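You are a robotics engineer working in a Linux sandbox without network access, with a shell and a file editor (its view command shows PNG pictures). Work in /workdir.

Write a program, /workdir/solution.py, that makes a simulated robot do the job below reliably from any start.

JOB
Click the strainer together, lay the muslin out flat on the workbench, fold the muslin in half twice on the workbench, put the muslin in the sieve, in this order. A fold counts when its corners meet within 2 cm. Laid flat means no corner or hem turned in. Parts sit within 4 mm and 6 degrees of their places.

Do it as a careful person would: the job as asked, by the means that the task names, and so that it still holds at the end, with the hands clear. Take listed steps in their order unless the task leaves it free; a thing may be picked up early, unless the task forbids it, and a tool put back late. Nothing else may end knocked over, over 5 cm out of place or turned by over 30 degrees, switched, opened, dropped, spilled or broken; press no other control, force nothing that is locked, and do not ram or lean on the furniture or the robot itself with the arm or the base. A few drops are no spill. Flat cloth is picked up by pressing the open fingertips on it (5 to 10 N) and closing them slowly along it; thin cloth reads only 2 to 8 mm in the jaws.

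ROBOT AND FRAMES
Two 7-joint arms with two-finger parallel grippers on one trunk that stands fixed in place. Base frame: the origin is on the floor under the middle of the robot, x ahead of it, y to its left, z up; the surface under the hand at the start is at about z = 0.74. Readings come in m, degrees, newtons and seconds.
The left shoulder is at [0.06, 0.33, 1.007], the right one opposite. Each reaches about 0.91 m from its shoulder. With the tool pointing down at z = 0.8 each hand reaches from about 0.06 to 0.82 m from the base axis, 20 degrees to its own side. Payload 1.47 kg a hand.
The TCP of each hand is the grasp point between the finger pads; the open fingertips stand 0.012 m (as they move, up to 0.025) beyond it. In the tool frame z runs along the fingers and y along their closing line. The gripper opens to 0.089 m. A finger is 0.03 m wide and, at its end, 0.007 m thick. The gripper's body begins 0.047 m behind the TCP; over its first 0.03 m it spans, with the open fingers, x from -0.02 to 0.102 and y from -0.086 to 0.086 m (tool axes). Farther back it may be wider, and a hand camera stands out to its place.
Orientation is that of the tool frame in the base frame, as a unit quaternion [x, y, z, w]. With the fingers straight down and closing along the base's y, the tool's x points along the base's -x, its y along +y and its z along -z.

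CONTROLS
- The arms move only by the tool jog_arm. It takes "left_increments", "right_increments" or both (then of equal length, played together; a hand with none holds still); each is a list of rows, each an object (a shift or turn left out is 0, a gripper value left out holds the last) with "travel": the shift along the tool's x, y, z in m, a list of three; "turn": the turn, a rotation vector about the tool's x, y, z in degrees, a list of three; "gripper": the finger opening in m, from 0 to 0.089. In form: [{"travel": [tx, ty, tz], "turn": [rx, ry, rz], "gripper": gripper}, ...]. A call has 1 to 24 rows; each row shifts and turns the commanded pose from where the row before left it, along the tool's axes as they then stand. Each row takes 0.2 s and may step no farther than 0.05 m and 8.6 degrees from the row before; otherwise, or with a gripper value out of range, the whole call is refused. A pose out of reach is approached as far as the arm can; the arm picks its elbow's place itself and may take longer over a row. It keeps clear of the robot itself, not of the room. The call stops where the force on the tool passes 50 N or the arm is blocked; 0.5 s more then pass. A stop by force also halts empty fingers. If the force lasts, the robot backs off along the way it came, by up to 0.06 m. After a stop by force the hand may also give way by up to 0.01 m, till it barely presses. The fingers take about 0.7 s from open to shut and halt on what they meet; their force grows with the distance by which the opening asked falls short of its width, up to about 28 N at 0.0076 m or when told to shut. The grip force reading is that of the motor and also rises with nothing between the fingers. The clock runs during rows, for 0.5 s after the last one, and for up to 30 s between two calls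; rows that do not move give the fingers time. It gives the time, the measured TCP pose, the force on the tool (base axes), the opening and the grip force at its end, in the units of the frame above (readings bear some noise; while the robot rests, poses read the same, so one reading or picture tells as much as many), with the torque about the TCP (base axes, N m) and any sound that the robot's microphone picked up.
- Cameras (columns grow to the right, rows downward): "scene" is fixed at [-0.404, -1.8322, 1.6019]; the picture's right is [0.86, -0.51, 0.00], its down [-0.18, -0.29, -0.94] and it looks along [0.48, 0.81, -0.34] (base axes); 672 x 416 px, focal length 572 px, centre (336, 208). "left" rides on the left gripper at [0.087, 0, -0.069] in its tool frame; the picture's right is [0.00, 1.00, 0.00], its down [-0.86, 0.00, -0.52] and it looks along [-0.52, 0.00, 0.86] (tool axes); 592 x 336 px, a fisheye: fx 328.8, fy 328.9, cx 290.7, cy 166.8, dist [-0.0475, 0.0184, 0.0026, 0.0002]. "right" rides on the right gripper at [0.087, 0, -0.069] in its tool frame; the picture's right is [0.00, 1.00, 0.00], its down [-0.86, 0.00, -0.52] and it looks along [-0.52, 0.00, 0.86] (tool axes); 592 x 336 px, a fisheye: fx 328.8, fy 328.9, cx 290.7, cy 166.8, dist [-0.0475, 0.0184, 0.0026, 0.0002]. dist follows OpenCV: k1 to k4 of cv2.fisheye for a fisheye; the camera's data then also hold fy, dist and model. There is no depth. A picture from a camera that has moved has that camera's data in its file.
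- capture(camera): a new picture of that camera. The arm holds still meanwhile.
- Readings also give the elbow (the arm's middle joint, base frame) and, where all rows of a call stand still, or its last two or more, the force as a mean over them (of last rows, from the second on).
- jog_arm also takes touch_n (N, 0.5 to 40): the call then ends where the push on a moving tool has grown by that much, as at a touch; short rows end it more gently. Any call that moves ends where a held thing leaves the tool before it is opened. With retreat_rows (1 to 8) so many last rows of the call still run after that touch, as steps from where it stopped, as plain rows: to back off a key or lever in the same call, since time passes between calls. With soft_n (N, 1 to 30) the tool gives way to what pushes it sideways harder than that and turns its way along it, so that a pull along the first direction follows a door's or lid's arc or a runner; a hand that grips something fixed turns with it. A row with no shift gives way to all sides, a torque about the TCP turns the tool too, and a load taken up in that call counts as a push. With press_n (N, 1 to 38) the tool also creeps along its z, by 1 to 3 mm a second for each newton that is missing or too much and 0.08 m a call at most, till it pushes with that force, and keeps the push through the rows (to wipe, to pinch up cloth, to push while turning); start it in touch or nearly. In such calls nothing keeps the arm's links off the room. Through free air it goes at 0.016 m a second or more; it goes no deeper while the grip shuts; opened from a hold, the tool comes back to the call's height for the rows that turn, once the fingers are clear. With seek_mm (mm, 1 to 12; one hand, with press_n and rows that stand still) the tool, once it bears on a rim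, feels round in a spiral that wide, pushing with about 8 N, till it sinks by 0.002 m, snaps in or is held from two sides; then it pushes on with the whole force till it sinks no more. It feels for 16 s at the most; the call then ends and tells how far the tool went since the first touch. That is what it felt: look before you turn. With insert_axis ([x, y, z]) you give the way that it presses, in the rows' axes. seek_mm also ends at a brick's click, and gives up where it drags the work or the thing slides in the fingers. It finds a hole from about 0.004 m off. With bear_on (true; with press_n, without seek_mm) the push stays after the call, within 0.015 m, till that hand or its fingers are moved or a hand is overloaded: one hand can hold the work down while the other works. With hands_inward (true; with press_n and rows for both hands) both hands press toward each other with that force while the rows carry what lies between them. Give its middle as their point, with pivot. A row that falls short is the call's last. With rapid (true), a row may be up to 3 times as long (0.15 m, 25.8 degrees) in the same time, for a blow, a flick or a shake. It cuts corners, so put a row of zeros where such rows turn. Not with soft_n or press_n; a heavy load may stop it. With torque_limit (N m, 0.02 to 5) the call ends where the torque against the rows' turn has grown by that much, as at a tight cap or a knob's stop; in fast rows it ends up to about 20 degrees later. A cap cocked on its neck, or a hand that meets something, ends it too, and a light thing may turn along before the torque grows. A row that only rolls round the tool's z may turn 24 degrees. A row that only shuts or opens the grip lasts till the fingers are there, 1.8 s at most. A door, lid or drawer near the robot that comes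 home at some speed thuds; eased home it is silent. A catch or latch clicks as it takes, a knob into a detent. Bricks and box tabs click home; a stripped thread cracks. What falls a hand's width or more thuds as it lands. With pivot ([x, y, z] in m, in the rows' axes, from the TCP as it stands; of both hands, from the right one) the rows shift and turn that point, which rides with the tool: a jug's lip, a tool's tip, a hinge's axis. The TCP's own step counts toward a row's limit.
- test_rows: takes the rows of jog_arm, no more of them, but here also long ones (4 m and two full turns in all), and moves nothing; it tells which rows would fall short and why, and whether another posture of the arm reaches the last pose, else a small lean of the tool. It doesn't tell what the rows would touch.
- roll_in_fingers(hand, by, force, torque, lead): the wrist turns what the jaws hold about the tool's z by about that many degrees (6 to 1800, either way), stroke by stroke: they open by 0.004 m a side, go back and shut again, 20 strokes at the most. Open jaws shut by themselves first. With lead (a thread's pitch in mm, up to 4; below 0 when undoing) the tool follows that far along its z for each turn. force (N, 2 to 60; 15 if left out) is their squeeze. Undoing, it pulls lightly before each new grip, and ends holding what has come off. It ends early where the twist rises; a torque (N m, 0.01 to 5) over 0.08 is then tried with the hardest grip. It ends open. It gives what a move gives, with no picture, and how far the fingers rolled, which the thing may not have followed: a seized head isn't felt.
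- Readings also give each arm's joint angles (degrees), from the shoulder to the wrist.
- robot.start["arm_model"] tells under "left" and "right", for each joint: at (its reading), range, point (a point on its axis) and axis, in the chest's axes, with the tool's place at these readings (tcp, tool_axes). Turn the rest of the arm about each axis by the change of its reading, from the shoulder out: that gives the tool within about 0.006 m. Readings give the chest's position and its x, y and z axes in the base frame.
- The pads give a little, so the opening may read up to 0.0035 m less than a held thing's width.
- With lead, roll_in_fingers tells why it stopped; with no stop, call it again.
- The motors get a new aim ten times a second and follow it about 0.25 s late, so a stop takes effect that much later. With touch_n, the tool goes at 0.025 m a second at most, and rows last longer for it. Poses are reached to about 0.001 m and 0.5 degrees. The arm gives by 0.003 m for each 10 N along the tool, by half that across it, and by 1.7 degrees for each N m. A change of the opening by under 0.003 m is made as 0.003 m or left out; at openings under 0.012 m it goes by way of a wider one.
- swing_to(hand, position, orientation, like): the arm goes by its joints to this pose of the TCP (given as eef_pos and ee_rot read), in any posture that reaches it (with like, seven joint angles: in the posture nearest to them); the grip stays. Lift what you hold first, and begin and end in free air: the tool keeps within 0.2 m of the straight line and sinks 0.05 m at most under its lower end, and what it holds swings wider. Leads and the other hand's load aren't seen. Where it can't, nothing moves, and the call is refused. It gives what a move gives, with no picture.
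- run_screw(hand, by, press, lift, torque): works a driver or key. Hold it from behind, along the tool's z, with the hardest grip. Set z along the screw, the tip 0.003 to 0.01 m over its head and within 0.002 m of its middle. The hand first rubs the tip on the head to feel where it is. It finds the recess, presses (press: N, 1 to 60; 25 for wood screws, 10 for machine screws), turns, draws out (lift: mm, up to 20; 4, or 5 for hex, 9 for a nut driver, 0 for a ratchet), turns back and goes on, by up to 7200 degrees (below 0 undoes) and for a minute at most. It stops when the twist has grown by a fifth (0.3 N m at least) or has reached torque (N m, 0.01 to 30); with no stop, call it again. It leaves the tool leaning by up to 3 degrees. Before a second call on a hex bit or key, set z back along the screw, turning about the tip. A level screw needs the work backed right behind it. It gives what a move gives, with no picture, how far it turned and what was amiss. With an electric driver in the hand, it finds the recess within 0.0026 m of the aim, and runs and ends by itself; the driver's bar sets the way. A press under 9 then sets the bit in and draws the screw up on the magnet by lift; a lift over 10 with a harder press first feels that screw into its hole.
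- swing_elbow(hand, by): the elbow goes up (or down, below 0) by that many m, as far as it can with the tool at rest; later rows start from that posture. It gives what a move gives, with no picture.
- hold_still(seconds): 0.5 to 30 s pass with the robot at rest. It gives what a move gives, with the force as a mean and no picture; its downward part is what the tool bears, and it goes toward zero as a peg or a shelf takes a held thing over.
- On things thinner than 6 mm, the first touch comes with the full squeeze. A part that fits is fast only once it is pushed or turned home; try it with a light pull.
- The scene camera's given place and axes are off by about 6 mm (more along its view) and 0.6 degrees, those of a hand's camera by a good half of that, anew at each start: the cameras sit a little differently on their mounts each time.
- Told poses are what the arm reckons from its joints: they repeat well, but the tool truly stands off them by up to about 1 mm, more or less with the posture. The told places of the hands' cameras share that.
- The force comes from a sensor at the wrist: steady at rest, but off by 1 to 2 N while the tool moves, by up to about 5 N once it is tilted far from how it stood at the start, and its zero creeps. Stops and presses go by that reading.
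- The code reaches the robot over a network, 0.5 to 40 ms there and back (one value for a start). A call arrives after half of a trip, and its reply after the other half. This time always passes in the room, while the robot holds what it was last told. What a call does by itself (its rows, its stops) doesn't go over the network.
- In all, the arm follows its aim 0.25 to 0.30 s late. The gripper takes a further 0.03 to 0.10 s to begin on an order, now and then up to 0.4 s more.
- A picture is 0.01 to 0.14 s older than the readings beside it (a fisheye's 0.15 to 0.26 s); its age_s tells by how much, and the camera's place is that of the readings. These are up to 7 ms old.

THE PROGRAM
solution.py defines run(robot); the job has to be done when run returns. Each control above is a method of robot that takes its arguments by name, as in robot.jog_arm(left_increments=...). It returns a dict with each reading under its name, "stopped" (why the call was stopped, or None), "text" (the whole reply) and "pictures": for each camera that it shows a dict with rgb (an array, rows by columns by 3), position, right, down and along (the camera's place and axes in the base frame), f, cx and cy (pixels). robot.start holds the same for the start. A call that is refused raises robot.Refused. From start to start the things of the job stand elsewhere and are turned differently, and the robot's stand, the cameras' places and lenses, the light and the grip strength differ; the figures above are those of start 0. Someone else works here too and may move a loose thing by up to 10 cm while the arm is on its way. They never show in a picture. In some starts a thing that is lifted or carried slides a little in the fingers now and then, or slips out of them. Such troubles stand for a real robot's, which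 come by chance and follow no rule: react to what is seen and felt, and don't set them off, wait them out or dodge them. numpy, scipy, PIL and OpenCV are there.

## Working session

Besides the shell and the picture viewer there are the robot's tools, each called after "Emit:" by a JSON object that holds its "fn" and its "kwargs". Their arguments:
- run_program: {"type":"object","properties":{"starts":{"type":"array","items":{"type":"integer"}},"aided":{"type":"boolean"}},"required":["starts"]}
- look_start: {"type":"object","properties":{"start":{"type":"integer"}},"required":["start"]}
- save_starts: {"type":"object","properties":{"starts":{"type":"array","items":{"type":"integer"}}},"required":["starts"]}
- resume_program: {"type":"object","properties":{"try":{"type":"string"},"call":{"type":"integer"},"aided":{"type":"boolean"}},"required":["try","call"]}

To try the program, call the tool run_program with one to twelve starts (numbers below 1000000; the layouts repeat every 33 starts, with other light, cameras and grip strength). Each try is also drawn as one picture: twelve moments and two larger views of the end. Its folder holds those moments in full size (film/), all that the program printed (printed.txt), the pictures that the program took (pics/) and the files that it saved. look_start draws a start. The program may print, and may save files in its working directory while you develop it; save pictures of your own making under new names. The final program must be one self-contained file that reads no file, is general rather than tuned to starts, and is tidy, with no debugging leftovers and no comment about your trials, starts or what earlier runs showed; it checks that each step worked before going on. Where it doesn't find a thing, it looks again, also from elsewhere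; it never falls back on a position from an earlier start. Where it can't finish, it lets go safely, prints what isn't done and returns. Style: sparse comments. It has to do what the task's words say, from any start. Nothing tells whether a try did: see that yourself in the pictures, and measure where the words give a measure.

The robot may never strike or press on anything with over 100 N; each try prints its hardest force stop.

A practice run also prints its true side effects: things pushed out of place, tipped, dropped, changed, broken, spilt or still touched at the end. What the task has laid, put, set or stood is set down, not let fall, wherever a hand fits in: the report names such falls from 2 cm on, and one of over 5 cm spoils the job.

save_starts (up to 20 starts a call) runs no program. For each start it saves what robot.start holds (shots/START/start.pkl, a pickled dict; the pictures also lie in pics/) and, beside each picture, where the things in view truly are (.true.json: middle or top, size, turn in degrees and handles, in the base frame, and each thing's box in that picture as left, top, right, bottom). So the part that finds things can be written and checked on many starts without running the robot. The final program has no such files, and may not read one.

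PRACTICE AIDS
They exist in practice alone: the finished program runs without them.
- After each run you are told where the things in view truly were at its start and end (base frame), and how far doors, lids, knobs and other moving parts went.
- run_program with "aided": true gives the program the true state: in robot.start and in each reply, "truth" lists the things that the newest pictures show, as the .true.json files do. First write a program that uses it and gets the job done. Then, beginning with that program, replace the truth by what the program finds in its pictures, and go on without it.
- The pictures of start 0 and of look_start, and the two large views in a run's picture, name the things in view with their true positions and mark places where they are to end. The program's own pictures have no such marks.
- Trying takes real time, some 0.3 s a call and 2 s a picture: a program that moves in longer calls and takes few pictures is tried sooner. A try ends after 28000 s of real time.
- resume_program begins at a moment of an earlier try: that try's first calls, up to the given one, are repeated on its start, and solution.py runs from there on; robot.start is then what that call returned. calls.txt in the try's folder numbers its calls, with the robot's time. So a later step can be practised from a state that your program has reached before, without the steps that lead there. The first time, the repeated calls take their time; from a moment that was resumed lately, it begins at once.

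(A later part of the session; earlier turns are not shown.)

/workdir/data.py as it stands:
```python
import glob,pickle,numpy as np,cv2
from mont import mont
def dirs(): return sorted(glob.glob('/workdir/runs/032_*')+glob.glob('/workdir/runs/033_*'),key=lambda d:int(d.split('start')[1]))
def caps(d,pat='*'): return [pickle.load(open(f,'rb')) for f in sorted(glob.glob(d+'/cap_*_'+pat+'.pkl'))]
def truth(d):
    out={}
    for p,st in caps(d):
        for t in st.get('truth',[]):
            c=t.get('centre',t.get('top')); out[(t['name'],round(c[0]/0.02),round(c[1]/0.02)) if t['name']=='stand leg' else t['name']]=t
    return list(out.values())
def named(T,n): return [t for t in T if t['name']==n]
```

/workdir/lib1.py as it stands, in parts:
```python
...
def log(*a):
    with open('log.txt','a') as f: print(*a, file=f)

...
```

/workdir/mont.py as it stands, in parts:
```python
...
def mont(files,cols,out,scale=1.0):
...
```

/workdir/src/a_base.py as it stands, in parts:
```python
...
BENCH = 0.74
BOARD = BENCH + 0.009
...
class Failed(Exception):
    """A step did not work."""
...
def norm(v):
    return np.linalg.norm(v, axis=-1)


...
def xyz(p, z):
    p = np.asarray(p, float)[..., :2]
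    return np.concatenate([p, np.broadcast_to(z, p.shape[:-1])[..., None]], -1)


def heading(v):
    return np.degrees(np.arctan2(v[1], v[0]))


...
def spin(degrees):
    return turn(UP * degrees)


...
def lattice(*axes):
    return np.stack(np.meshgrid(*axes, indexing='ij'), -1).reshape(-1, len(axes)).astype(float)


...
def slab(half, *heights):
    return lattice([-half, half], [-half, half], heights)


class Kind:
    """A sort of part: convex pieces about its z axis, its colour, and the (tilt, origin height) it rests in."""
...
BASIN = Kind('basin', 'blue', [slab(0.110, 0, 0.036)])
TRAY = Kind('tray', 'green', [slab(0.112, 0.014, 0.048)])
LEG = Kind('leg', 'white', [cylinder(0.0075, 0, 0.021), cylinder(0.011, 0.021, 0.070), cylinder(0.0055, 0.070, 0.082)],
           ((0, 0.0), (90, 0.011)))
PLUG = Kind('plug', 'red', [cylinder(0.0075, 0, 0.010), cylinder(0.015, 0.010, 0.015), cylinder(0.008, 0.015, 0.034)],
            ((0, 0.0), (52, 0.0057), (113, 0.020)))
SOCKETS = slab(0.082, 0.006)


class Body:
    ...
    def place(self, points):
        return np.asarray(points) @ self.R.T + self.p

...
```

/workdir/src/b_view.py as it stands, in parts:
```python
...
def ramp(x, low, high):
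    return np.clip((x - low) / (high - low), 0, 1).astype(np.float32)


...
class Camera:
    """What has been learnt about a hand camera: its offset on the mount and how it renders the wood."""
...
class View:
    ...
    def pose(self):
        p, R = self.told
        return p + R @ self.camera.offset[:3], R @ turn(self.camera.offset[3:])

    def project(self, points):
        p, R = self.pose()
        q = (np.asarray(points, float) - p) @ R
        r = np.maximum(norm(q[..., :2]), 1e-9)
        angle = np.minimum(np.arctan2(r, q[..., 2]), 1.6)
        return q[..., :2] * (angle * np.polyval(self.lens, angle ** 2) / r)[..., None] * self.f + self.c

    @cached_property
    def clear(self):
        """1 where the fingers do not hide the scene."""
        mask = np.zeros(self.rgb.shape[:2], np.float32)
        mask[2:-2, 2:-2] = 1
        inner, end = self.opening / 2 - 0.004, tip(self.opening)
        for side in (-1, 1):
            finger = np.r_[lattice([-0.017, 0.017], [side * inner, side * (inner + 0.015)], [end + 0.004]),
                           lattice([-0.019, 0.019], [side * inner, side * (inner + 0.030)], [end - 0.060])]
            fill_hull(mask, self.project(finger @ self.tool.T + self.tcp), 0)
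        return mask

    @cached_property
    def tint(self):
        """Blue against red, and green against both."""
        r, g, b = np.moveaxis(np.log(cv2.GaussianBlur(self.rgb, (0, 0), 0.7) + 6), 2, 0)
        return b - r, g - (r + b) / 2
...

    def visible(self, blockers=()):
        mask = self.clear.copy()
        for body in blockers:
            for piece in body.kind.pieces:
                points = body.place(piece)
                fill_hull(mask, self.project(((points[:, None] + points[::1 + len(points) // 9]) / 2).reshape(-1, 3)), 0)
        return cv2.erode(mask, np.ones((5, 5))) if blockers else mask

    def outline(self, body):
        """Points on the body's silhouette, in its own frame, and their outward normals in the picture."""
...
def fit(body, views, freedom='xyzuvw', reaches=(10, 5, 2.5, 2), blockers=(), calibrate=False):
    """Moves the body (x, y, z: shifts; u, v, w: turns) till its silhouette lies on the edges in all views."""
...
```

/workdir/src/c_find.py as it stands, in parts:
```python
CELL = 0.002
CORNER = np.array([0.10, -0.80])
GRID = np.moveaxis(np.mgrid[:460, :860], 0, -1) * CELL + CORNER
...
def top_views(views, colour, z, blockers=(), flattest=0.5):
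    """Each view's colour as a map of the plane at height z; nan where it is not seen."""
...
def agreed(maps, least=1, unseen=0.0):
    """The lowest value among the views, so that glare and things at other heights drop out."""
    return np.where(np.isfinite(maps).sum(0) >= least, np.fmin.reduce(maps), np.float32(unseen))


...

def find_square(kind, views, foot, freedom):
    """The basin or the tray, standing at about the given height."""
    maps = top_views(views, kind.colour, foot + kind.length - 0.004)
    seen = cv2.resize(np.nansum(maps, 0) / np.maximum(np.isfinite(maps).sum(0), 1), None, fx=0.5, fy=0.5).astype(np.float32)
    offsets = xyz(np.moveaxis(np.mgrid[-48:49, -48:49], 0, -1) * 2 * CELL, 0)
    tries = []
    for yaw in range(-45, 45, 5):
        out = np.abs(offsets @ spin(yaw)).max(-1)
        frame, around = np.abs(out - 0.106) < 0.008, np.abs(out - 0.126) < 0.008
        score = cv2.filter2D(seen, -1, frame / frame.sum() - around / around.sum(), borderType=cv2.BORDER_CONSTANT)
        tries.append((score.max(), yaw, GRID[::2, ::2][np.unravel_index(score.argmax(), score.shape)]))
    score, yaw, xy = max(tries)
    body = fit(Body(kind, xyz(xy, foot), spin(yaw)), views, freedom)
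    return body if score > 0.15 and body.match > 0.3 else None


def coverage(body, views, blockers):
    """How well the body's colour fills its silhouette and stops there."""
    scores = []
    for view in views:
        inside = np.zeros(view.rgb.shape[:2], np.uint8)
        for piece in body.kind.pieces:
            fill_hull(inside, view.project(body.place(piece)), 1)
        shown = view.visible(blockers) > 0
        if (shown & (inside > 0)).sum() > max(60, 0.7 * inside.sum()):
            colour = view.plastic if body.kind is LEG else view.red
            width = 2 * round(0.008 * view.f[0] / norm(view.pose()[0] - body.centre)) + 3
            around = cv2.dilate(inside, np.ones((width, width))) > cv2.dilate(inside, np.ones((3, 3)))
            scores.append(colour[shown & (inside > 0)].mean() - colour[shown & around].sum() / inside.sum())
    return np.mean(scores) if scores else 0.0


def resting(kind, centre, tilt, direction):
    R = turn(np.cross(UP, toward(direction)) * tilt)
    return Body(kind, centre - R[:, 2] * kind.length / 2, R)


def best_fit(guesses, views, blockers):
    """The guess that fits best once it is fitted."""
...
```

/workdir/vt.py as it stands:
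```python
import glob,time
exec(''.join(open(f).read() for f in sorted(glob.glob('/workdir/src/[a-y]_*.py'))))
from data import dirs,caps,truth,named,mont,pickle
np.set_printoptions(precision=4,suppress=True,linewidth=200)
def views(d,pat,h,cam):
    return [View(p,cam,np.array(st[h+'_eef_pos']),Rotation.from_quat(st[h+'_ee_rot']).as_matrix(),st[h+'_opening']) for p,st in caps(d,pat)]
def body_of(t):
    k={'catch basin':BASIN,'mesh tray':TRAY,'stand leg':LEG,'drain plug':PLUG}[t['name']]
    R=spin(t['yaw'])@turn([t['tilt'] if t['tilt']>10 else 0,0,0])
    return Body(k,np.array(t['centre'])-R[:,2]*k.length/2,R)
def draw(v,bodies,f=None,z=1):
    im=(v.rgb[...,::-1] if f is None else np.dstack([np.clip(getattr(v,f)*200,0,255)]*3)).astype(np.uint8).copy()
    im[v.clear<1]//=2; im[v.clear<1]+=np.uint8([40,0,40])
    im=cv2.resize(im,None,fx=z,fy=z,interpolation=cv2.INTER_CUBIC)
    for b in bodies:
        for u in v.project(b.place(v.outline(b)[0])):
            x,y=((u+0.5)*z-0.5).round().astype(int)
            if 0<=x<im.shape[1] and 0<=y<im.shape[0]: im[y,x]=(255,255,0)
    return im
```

View /workdir/tmp/m.jpg

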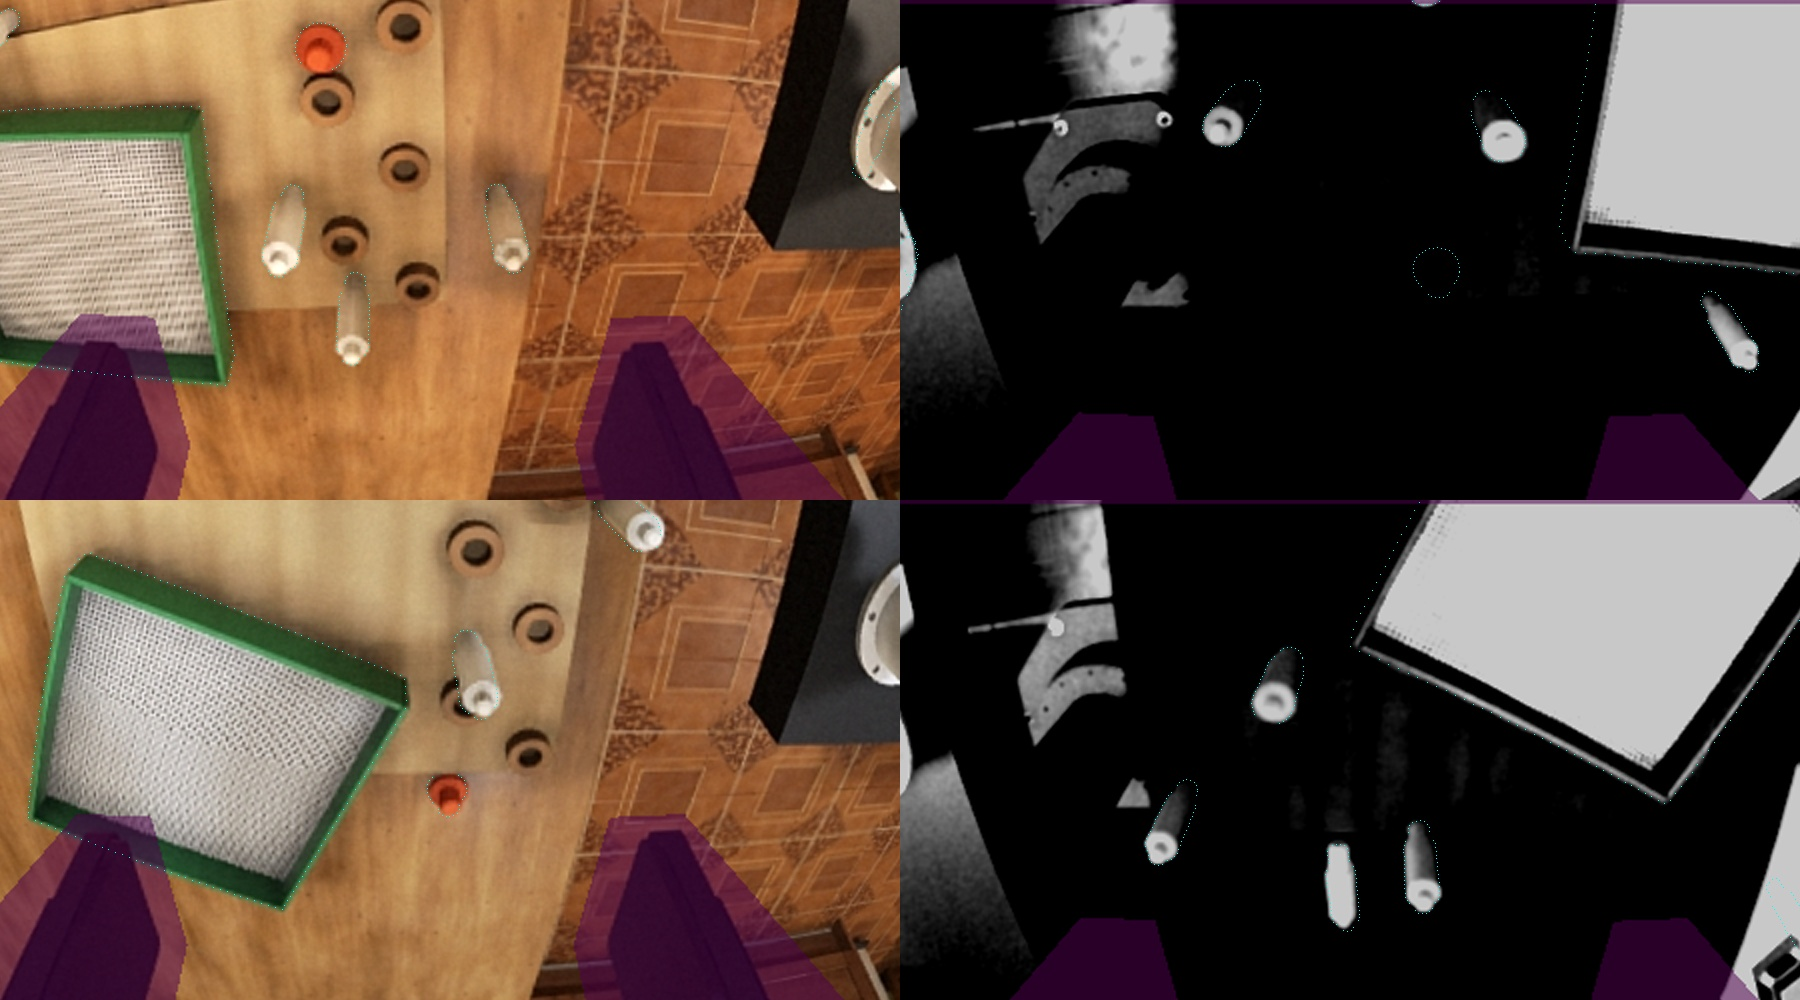

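```bash
cd /workdir; cat >> vt.py <<'E'
def crop(v,b,f=None,size=0.06,px=300):
    uv=v.project(b.centre); k=size*330/norm(v.pose()[0]-b.centre); z=px/2/k
    im=(v.rgb[...,::-1] if f is None else np.dstack([np.clip(getattr(v,f)*200,0,255)]*3)).astype(np.uint8).copy()
    M=np.array([[z,0,px/2-uv[0]*z],[0,z,px/2-uv[1]*z]]); im=cv2.warpAffine(im,M,(px,px),flags=cv2.INTER_CUBIC)
    for u in v.project(b.place(v.outline(b)[0])): cv2.circle(im,tuple(((M@np.r_[u,1])*16).astype(int).tolist()),10,(255,200,0),-1,cv2.LINE_AA,4)
    return im
E
cat > t4.py <<'E'
from vt import *
ims=[]
for d in dirs():
    T=truth(d); L=[t for t in T if t.get('tilt',0)>20]
    if not L: continue
    cam=Camera(); V=views(d,'L[1-4]','left',cam); C=views(d,'LC','left',cam)
    tr=find_square(TRAY,V,BENCH+0.005,'xyzw'); tr=fit(tr,V+C,calibrate=True)
    for t in L:
        b=body_of(t); c=min(C,key=lambda v:norm(v.pose()[0]-b.centre)+norm(v.project(b.centre)-[290,130])/1000)
        G=[resting(b.kind,b.centre,t['tilt'],a) for a in range(0,360,30)]
        f=best_fit(G,V+[c],[tr]); print(d[-3:],b.kind.name,((f.centre-b.centre)*1000).round(1),round(f.tilt),round(heading(f.axis)),t['yaw'],round(f.match,2))
        ims+=[crop(c,f,size=0.055 if b.kind is LEG else 0.03)]
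mont(ims,6,'tmp/m.jpg')
E
python3 t4.py
```

```text
100 leg [ 0.2 -0.3  2.3] 97 -89 1.0 0.9
101 leg [-1.2  1.1 -1.1] 92 179 -90.0 0.52
102 leg [ 0.4 -0.2  2.1] 90 177 -93.0 0.82
103 leg [ 1.   2.  -0.4] 93 92 -178.0 0.66
104 leg [-0.3 -0.5  3. ] 95 -73 -163.0 0.85
104 leg [-0.7 -0.6  0.9] 90 -94 -4.0 0.88
105 leg [ 1.4 -0.6  1.1] 93 -90 0.0 0.69
105 leg [ 0.9 -0.6  5.4] 101 94 -176.0 0.88
111 plug [-0.9 -0.2 -1.7] 118 179 94.0 0.91
117 leg [-0.2  0.4  2.5] 91 -175 95.0 0.9
119 plug [-0.5 -0.8 -0.3] 115 -88 -61.0 0.88
119 leg [-0.8 -0.4  1.5] 91 179 -91.0 0.91
128 plug [-0.4 -1.1 -0. ] 44 -165 -101.0 0.93
128 leg [0.4 1.2 3.7] 99 -171 99.0 0.75
```

View /workdir/tmp/m.jpg

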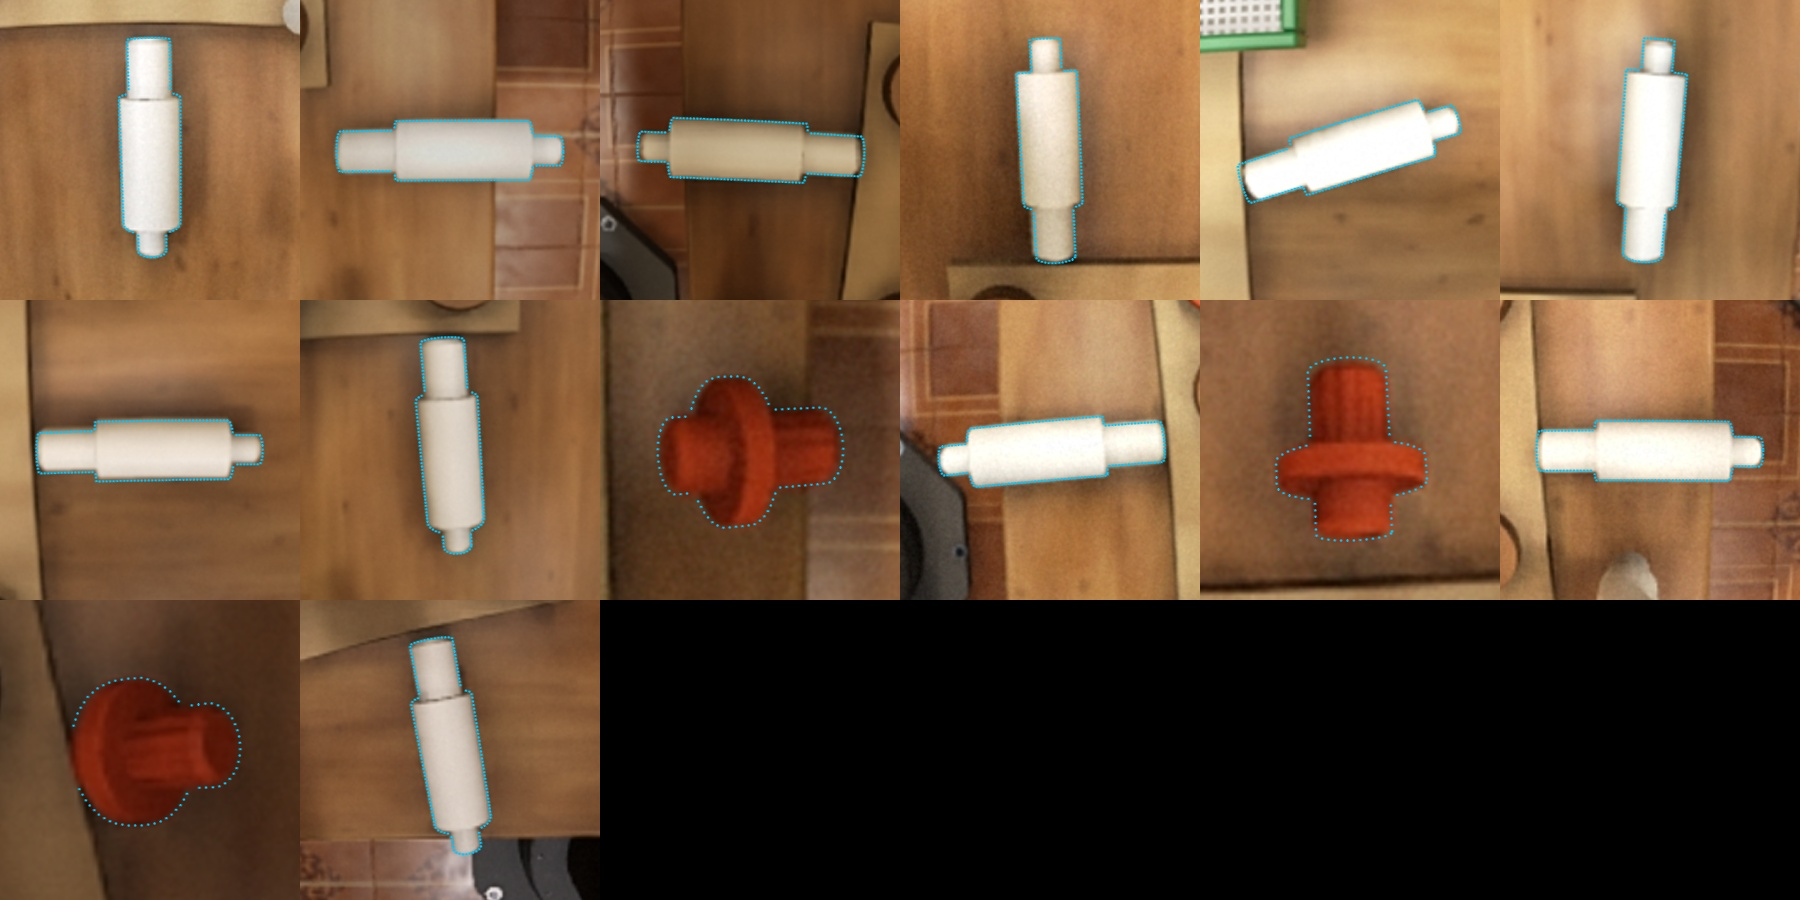

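```bash
cd /workdir; sed -i 's/cylinder(0.0075, 0, 0.021), cylinder(0.011, 0.021, 0.070)/cylinder(0.008, 0, 0.022), cylinder(0.011, 0.022, 0.070)/; s/cylinder(0.0075, 0, 0.010), cylinder(0.015, 0.010, 0.015), cylinder(0.008, 0.015, 0.034)/cylinder(0.008, 0, 0.010), cylinder(0.015, 0.010, 0.015), cylinder(0.0075, 0.015, 0.034)/' src/a_base.py
cat > t5.py <<'E'
from vt import *
ims=[]
for d in [dirs()[i] for i in (0,2,4,9,13,17)]:
    T=truth(d); cam=Camera(); V=views(d,'L[1-4]','left',cam); R=views(d,'R*','right',Camera())
    tr=find_square(TRAY,V,BENCH+0.005,'xyzw'); tr=fit(tr,V,calibrate=True)
    m=agreed(top_views(V+R,'pale',BOARD),1,-1)
    ims+=[cv2.applyColorMap(np.clip((m+0.4)/1.3*255,0,255).astype(np.uint8),cv2.COLORMAP_TURBO)[::-1,::-1]]
    print(named(T,'strainer board'),named(T,'strainer leaflet'))
mont(ims,2,'tmp/m.jpg')
E
python3 t5.py
```

```text
[{'name': 'strainer board', 'centre': [0.639, 0.389, 0.751], 'size': [0.25, 0.365, 0.023], 'yaw': -87.0, 'tilt': 0, 'foot_top_z': [0.74, 0.763]}] []
[{'name': 'strainer board', 'centre': [0.629, 0.447, 0.751], 'size': [0.25, 0.365, 0.023], 'yaw': -88.0, 'tilt': 0, 'foot_top_z': [0.74, 0.763]}] []
[{'name': 'strainer board', 'centre': [0.605, 0.305, 0.751], 'size': [0.25, 0.365, 0.023], 'yaw': -90.0, 'tilt': 0, 'foot_top_z': [0.74, 0.763]}] [{'name': 'strainer leaflet', 'centre': [0.97, 0.031, 0.873], 'size': [0.42, 0.193, 0.265], 'yaw': -101.0, 'tilt': 0, 'foot_top_z': [0.74, 1.005]}]
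[{'name': 'strainer board', 'centre': [0.455, 0.355, 0.751], 'size': [0.25, 0.365, 0.023], 'yaw': -90.0, 'tilt': 0, 'foot_top_z': [0.74, 0.763]}] [{'name': 'strainer leaflet', 'centre': [0.812, 0.192, 0.873], 'size': [0.42, 0.193, 0.265], 'yaw': -76.0, 'tilt': 0, 'foot_top_z': [0.74, 1.005]}]
[{'name': 'strainer board', 'centre': [0.505, 0.255, 0.751], 'size': [0.25, 0.365, 0.023], 'yaw': -90.0, 'tilt': 0, 'foot_top_z': [0.74, 0.763]}] []
[{'name': 'strainer board', 'centre': [0.48, 0.379, 0.751], 'size': [0.25, 0.365, 0.023], 'yaw': -78.0, 'tilt': 0, 'foot_top_z': [0.74, 0.763]}] [{'name': 'strainer leaflet', 'centre': [0.83, 0.132, 0.873], 'size': [0.42, 0.193, 0.265], 'yaw': -92.0, 'tilt': 0, 'foot_top_z': [0.74, 1.005]}]
```

View /workdir/tmp/m.jpg

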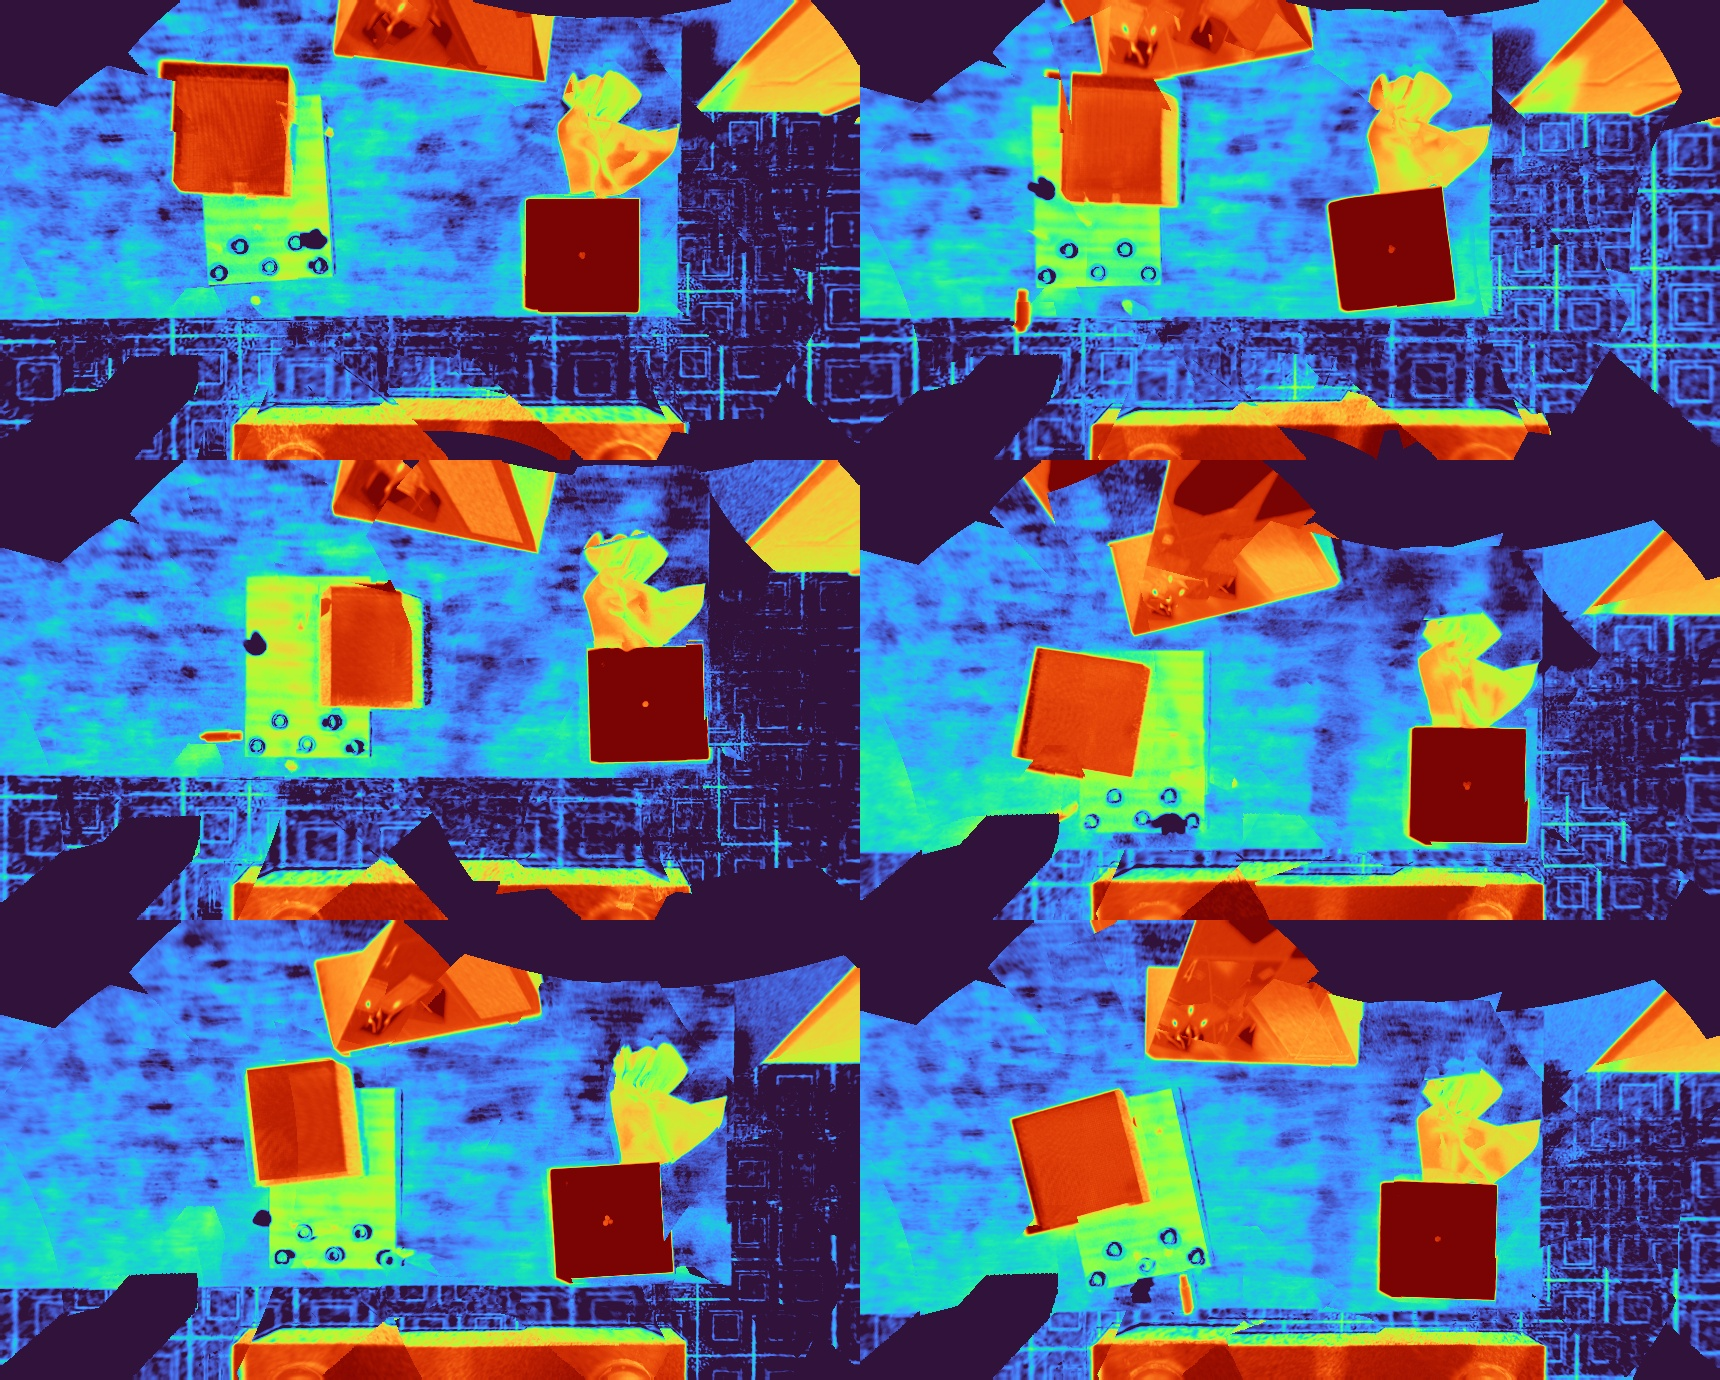

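```bash
cd /workdir; python3 - <<'E'
s=open('src/a_base.py').read()
s=s.replace("SOCKETS = slab(0.082, 0.006)\n","""PLANK = Kind('board', 'tan', [lattice([-0.1825, 0.1825], [-0.125, 0.125], [0.008, 0.009])])
RINGS = np.array([[-0.157, -0.097, 0], [-0.157, 0, 0], [-0.157, 0.097, 0], [-0.109, -0.051, 0], [-0.109, 0.051, 0]])
SOCKETS = np.r_[[[0, 0, 0.006]], slab(0.082, 0.006)]
""")
open('src/a_base.py','w').write(s)
s=open('src/b_view.py').read()
s=s.replace('''    def visible(self''','''    @cached_property
    def tan(self):
        return ramp(self.pale, -0.1, 0.5)

    @cached_property
    def tone(self):
        return np.log(self.rgb[..., 1] + 6)

    def visible(self''')
open('src/b_view.py','w').write(s)
s=open('src/c_find.py').read()
a=s.index('def find_square'); b=s.index('def coverage')
s=s[:a]+'''def match_pattern(maps, pattern, yaws):
    """Score, yaw and place at which the maps best show the pattern's (high, low) pairs of regions."""
    count = np.isfinite(maps[:, ::2, ::2]).sum(0)
    seen, known = np.float32(np.nansum(maps[:, ::2, ::2], 0) / np.maximum(count, 1)), np.float32(count > 0)
    offsets = xyz(np.moveaxis(np.mgrid[-62:63, -62:63], 0, -1) * 2 * CELL, 0)
    tries = []
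    for yaw in yaws:
        score = 0
        for pair in pattern(offsets @ spin(yaw)):
            high, low, n_high, n_low = (cv2.filter2D(image, -1, region / region.sum(), borderType=cv2.BORDER_CONSTANT)
                                        for image in (seen, known) for region in pair)
            score = score + high * n_low - low * n_high
        tries.append((score.max(), yaw, GRID[::2, ::2][np.unravel_index(score.argmax(), score.shape)]))
    return max(tries)


def find_square(kind, views, foot, freedom):
    """The basin or the tray, standing at about the given height."""
    def pattern(q):
        out = np.abs(q).max(-1)
        return [(np.abs(out - 0.106) < 0.008, np.abs(out - 0.126) < 0.008)]

    score, yaw, xy = match_pattern(top_views(views, kind.colour, foot + kind.length - 0.004), pattern, range(-45, 45, 5))
    body = fit(Body(kind, xyz(xy, foot), spin(yaw)), views, freedom)
    return body if score > 0.12 and body.match > 0.2 else None


def find_board(views, blockers):
    def pattern(q):
        out = (np.abs(q) - PLANK.points[-1])[..., :2].max(-1)
        ring = norm(q[:, :, None] - RINGS).min(-1)
        return [(np.abs(out + 0.008) < 0.007, np.abs(out - 0.008) < 0.007), ((ring > 0.019) & (ring < 0.026), ring < 0.017)]

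    score, yaw, xy = match_pattern(top_views(views, 'tan', BOARD + 0.003, blockers), pattern, range(-60, 61, 3))
    return fit(Body(PLANK, xyz(xy, BENCH), spin(yaw)), views, 'xyw', (5, 2.5), blockers) if score > 0.15 else None


def find_rim(views, axis, within, span):
    """Where the bench ends along x (axis 0) or y (axis 1): the straight edge that all views put in one place."""
    steps = 0
    for colour in ('tone', 'pale'):
        maps = np.moveaxis(top_views(views, colour, BENCH), 1 + axis, 1)
        across = CORNER[1 - axis] + CELL * np.arange(maps.shape[2])
        maps = maps[:, :, (across > span[0]) & (across < span[1])]
        steps = steps + np.abs(ndimage.gaussian_filter(maps, (0, 1, 6), (0, 1, 0), truncate=2.5))
    score = np.sqrt(agreed(steps, 2)).mean(1)
    along = CORNER[axis] + CELL * np.arange(len(score))
    i = np.where((along > within[0]) & (along < within[1]), score, 0).argmax()
    a, b, c = score[i - 1:i + 2] ** 2
    if b < 0.01:
        raise Failed('the edge of the workbench is not seen')
    print('rim', np.round(score[i], 2), np.round(np.where((along > within[0]) & (along < within[1]) & (abs(along - along[i]) > 0.008), score, 0).max(), 2), end=' ')  #D
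    return along[i] + CELL * np.clip((c - a) / max(4 * b - 2 * a - 2 * c, 1e-9), -1, 1)


'''+s[b:]
open('src/c_find.py','w').write(s)
E
cat > t5.py <<'E'
from vt import *
for d in dirs():
    T=truth(d); cam=Camera(); V=views(d,'L[1-4]','left',cam); R=views(d,'R*','right',Camera()); t=time.time()
    tr=find_square(TRAY,V,BENCH+0.005,'xyzw'); tr=fit(tr,V,calibrate=True)
    ba=find_square(BASIN,R,BENCH,'xyw'); m=ba.match; ba=fit(ba,R,'xyw',calibrate=True)
    bo=find_board(V,[tr,ba]); B=named(T,'strainer board')[0]; W=named(T,'workbench')[0]
    xe=find_rim(V+R,0,(0.19,ba.p[0]-0.06),(ba.p[1]+0.14,0.2)); yr=find_rim(R,1,(-0.75,ba.p[1]-0.06),(xe+0.01,xe+0.5))
    print(d[-3:],round(m,2),((bo.p-B['centre'])*1000)[:2].round(),round(bo.yaw-B['yaw']-90,1),round(bo.match,2),'xe %.1f yr %.1f'%((xe-W['top'][0]+0.39)*1000,(yr-W['top'][1]+0.74)*1000),round(time.time()-t,1))
E
python3 t5.py
```

```text
rim 0.34 0.2 rim 0.26 0.25 t99 0.61 [-0.  1.] 0.8 0.87 xe -7.6 yr 84.1 4.0
rim 0.25 0.15 rim 0.32 0.18 100 0.52 [-1.  0.] 0.6 0.84 xe -12.2 yr -8.0 4.2
rim 0.45 0.19 rim 0.31 0.2 101 0.57 [-1. -1.] -0.6 0.81 xe -10.1 yr -7.3 4.5
rim 0.33 0.15 rim 0.29 0.19 102 0.63 [-1.  0.] -0.5 0.87 xe -11.9 yr -5.5 3.9
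rim 0.34 0.17 rim 0.45 0.19 103 0.8 [ 1. -1.] -0.5 0.87 xe -8.8 yr -11.6 3.9
rim 0.34 0.22 rim 0.25 0.24 104 0.59 [-0. -2.] -0.2 0.85 xe -12.0 yr -8.5 3.8
rim 0.3 0.15 rim 0.39 0.22 105 0.73 [1. 1.] -0.3 0.82 xe -8.7 yr -8.8 4.2
rim 0.11 0.07 rim 0.23 0.15 106 0.62 [-1.  1.] 0.1 0.72 xe 69.6 yr -8.6 4.4
rim 0.14 0.13 rim 0.35 0.22 107 0.69 [-0.  1.] -0.3 0.86 xe -10.5 yr -8.2 3.8Traceback (most recent call last):
  File "/workdir/t5.py", line 7, in <module>
    xe=find_rim(V+R,0,(0.19,ba.p[0]-0.06),(ba.p[1]+0.14,0.2)); yr=find_rim(R,1,(-0.75,ba.p[1]-0.06),(xe+0.01,xe+0.5))
  File "<string>", line 429, in find_rim
vt.Failed: the edge of the workbench is not seen
```

```bash
cd /workdir; cat > t6.py <<'E'
from vt import *
ims=[]
for i in (7,0):
    d=dirs()[i]; V=views(d,'L[1-4]','left',Camera()); R=views(d,'R*','right',Camera())
    for v in V+R:
        v.c0,v.c1,v.c2=[np.ascontiguousarray(v.rgb[...,k]) for k in range(3)]
        m=np.dstack([np.nan_to_num(top_views([v],c,BENCH)[0]) for c in ('c2','c1','c0')]).astype(np.uint8)
        ims.append(m[:260,100:560][::-1,::-1])
mont(ims,3,'tmp/m.jpg')
E
python3 t6.py; sed -n '/^def run/,$p' runs/023_start7/solution.py; grep CLOTH runs/023_start7/log.txt | cut -c1-140
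```

```text
def run(robot):
    b = Bot(robot)
    h = 'right'; XE = 0.24; Y = -0.008
    b.go({h: [tipat(0.505, Y, 0.765, 35), tipat(0.524, Y, 0.752, 35)]}, step=0.015)
    b.cap('left'); b.cloth()
    b.grip(h, 0.016)
    b.go({h: [(b.pos(h) + [0.03, 0, 0.01],), (b.pos(h) + [0.03, 0, 0.08],)]}, step=0.015)
    b.cap('left'); b.cap(h); c = b.cloth()
    xy = c[:, :2].mean(0) + [-0.012, 0.012]
    b.move(h, xyz(xy, 0.82), ori(-90), 0.0)
    b.move(h, xyz(xy, 0.785))
    b.move(h, xyz(xy, 0.755), touch_n=5, step=0.002)
    b.play({h: [(b.pos(h), b.rot(h))] * 6}, press_n=10)
    b.move(h, xyz(xy, 0.85))
    b.cap('left'); b.cap(h); c = b.cloth()
CLOTH 180.3 [[540, -80, 755], [541, -78, 748], [540, -83, 741], [537, -79, 762]] {'top_z': 0.769, 'lies_open': 0.26} sides [ 7  9 22  8] 0.0
CLOTH 182.4 [[541, -80, 745], [541, -79, 744], [540, -83, 741], [540, -79, 749]] {'top_z': 0.754, 'lies_open': 0.26} sides [1 5 9 4] 0.0396 
CLOTH 191.5 [[541, -80, 745], [541, -79, 744], [540, -83, 741], [539, -80, 750]] {'top_z': 0.754, 'lies_open': 0.26} sides [ 1  5 10  5] 0.0
```

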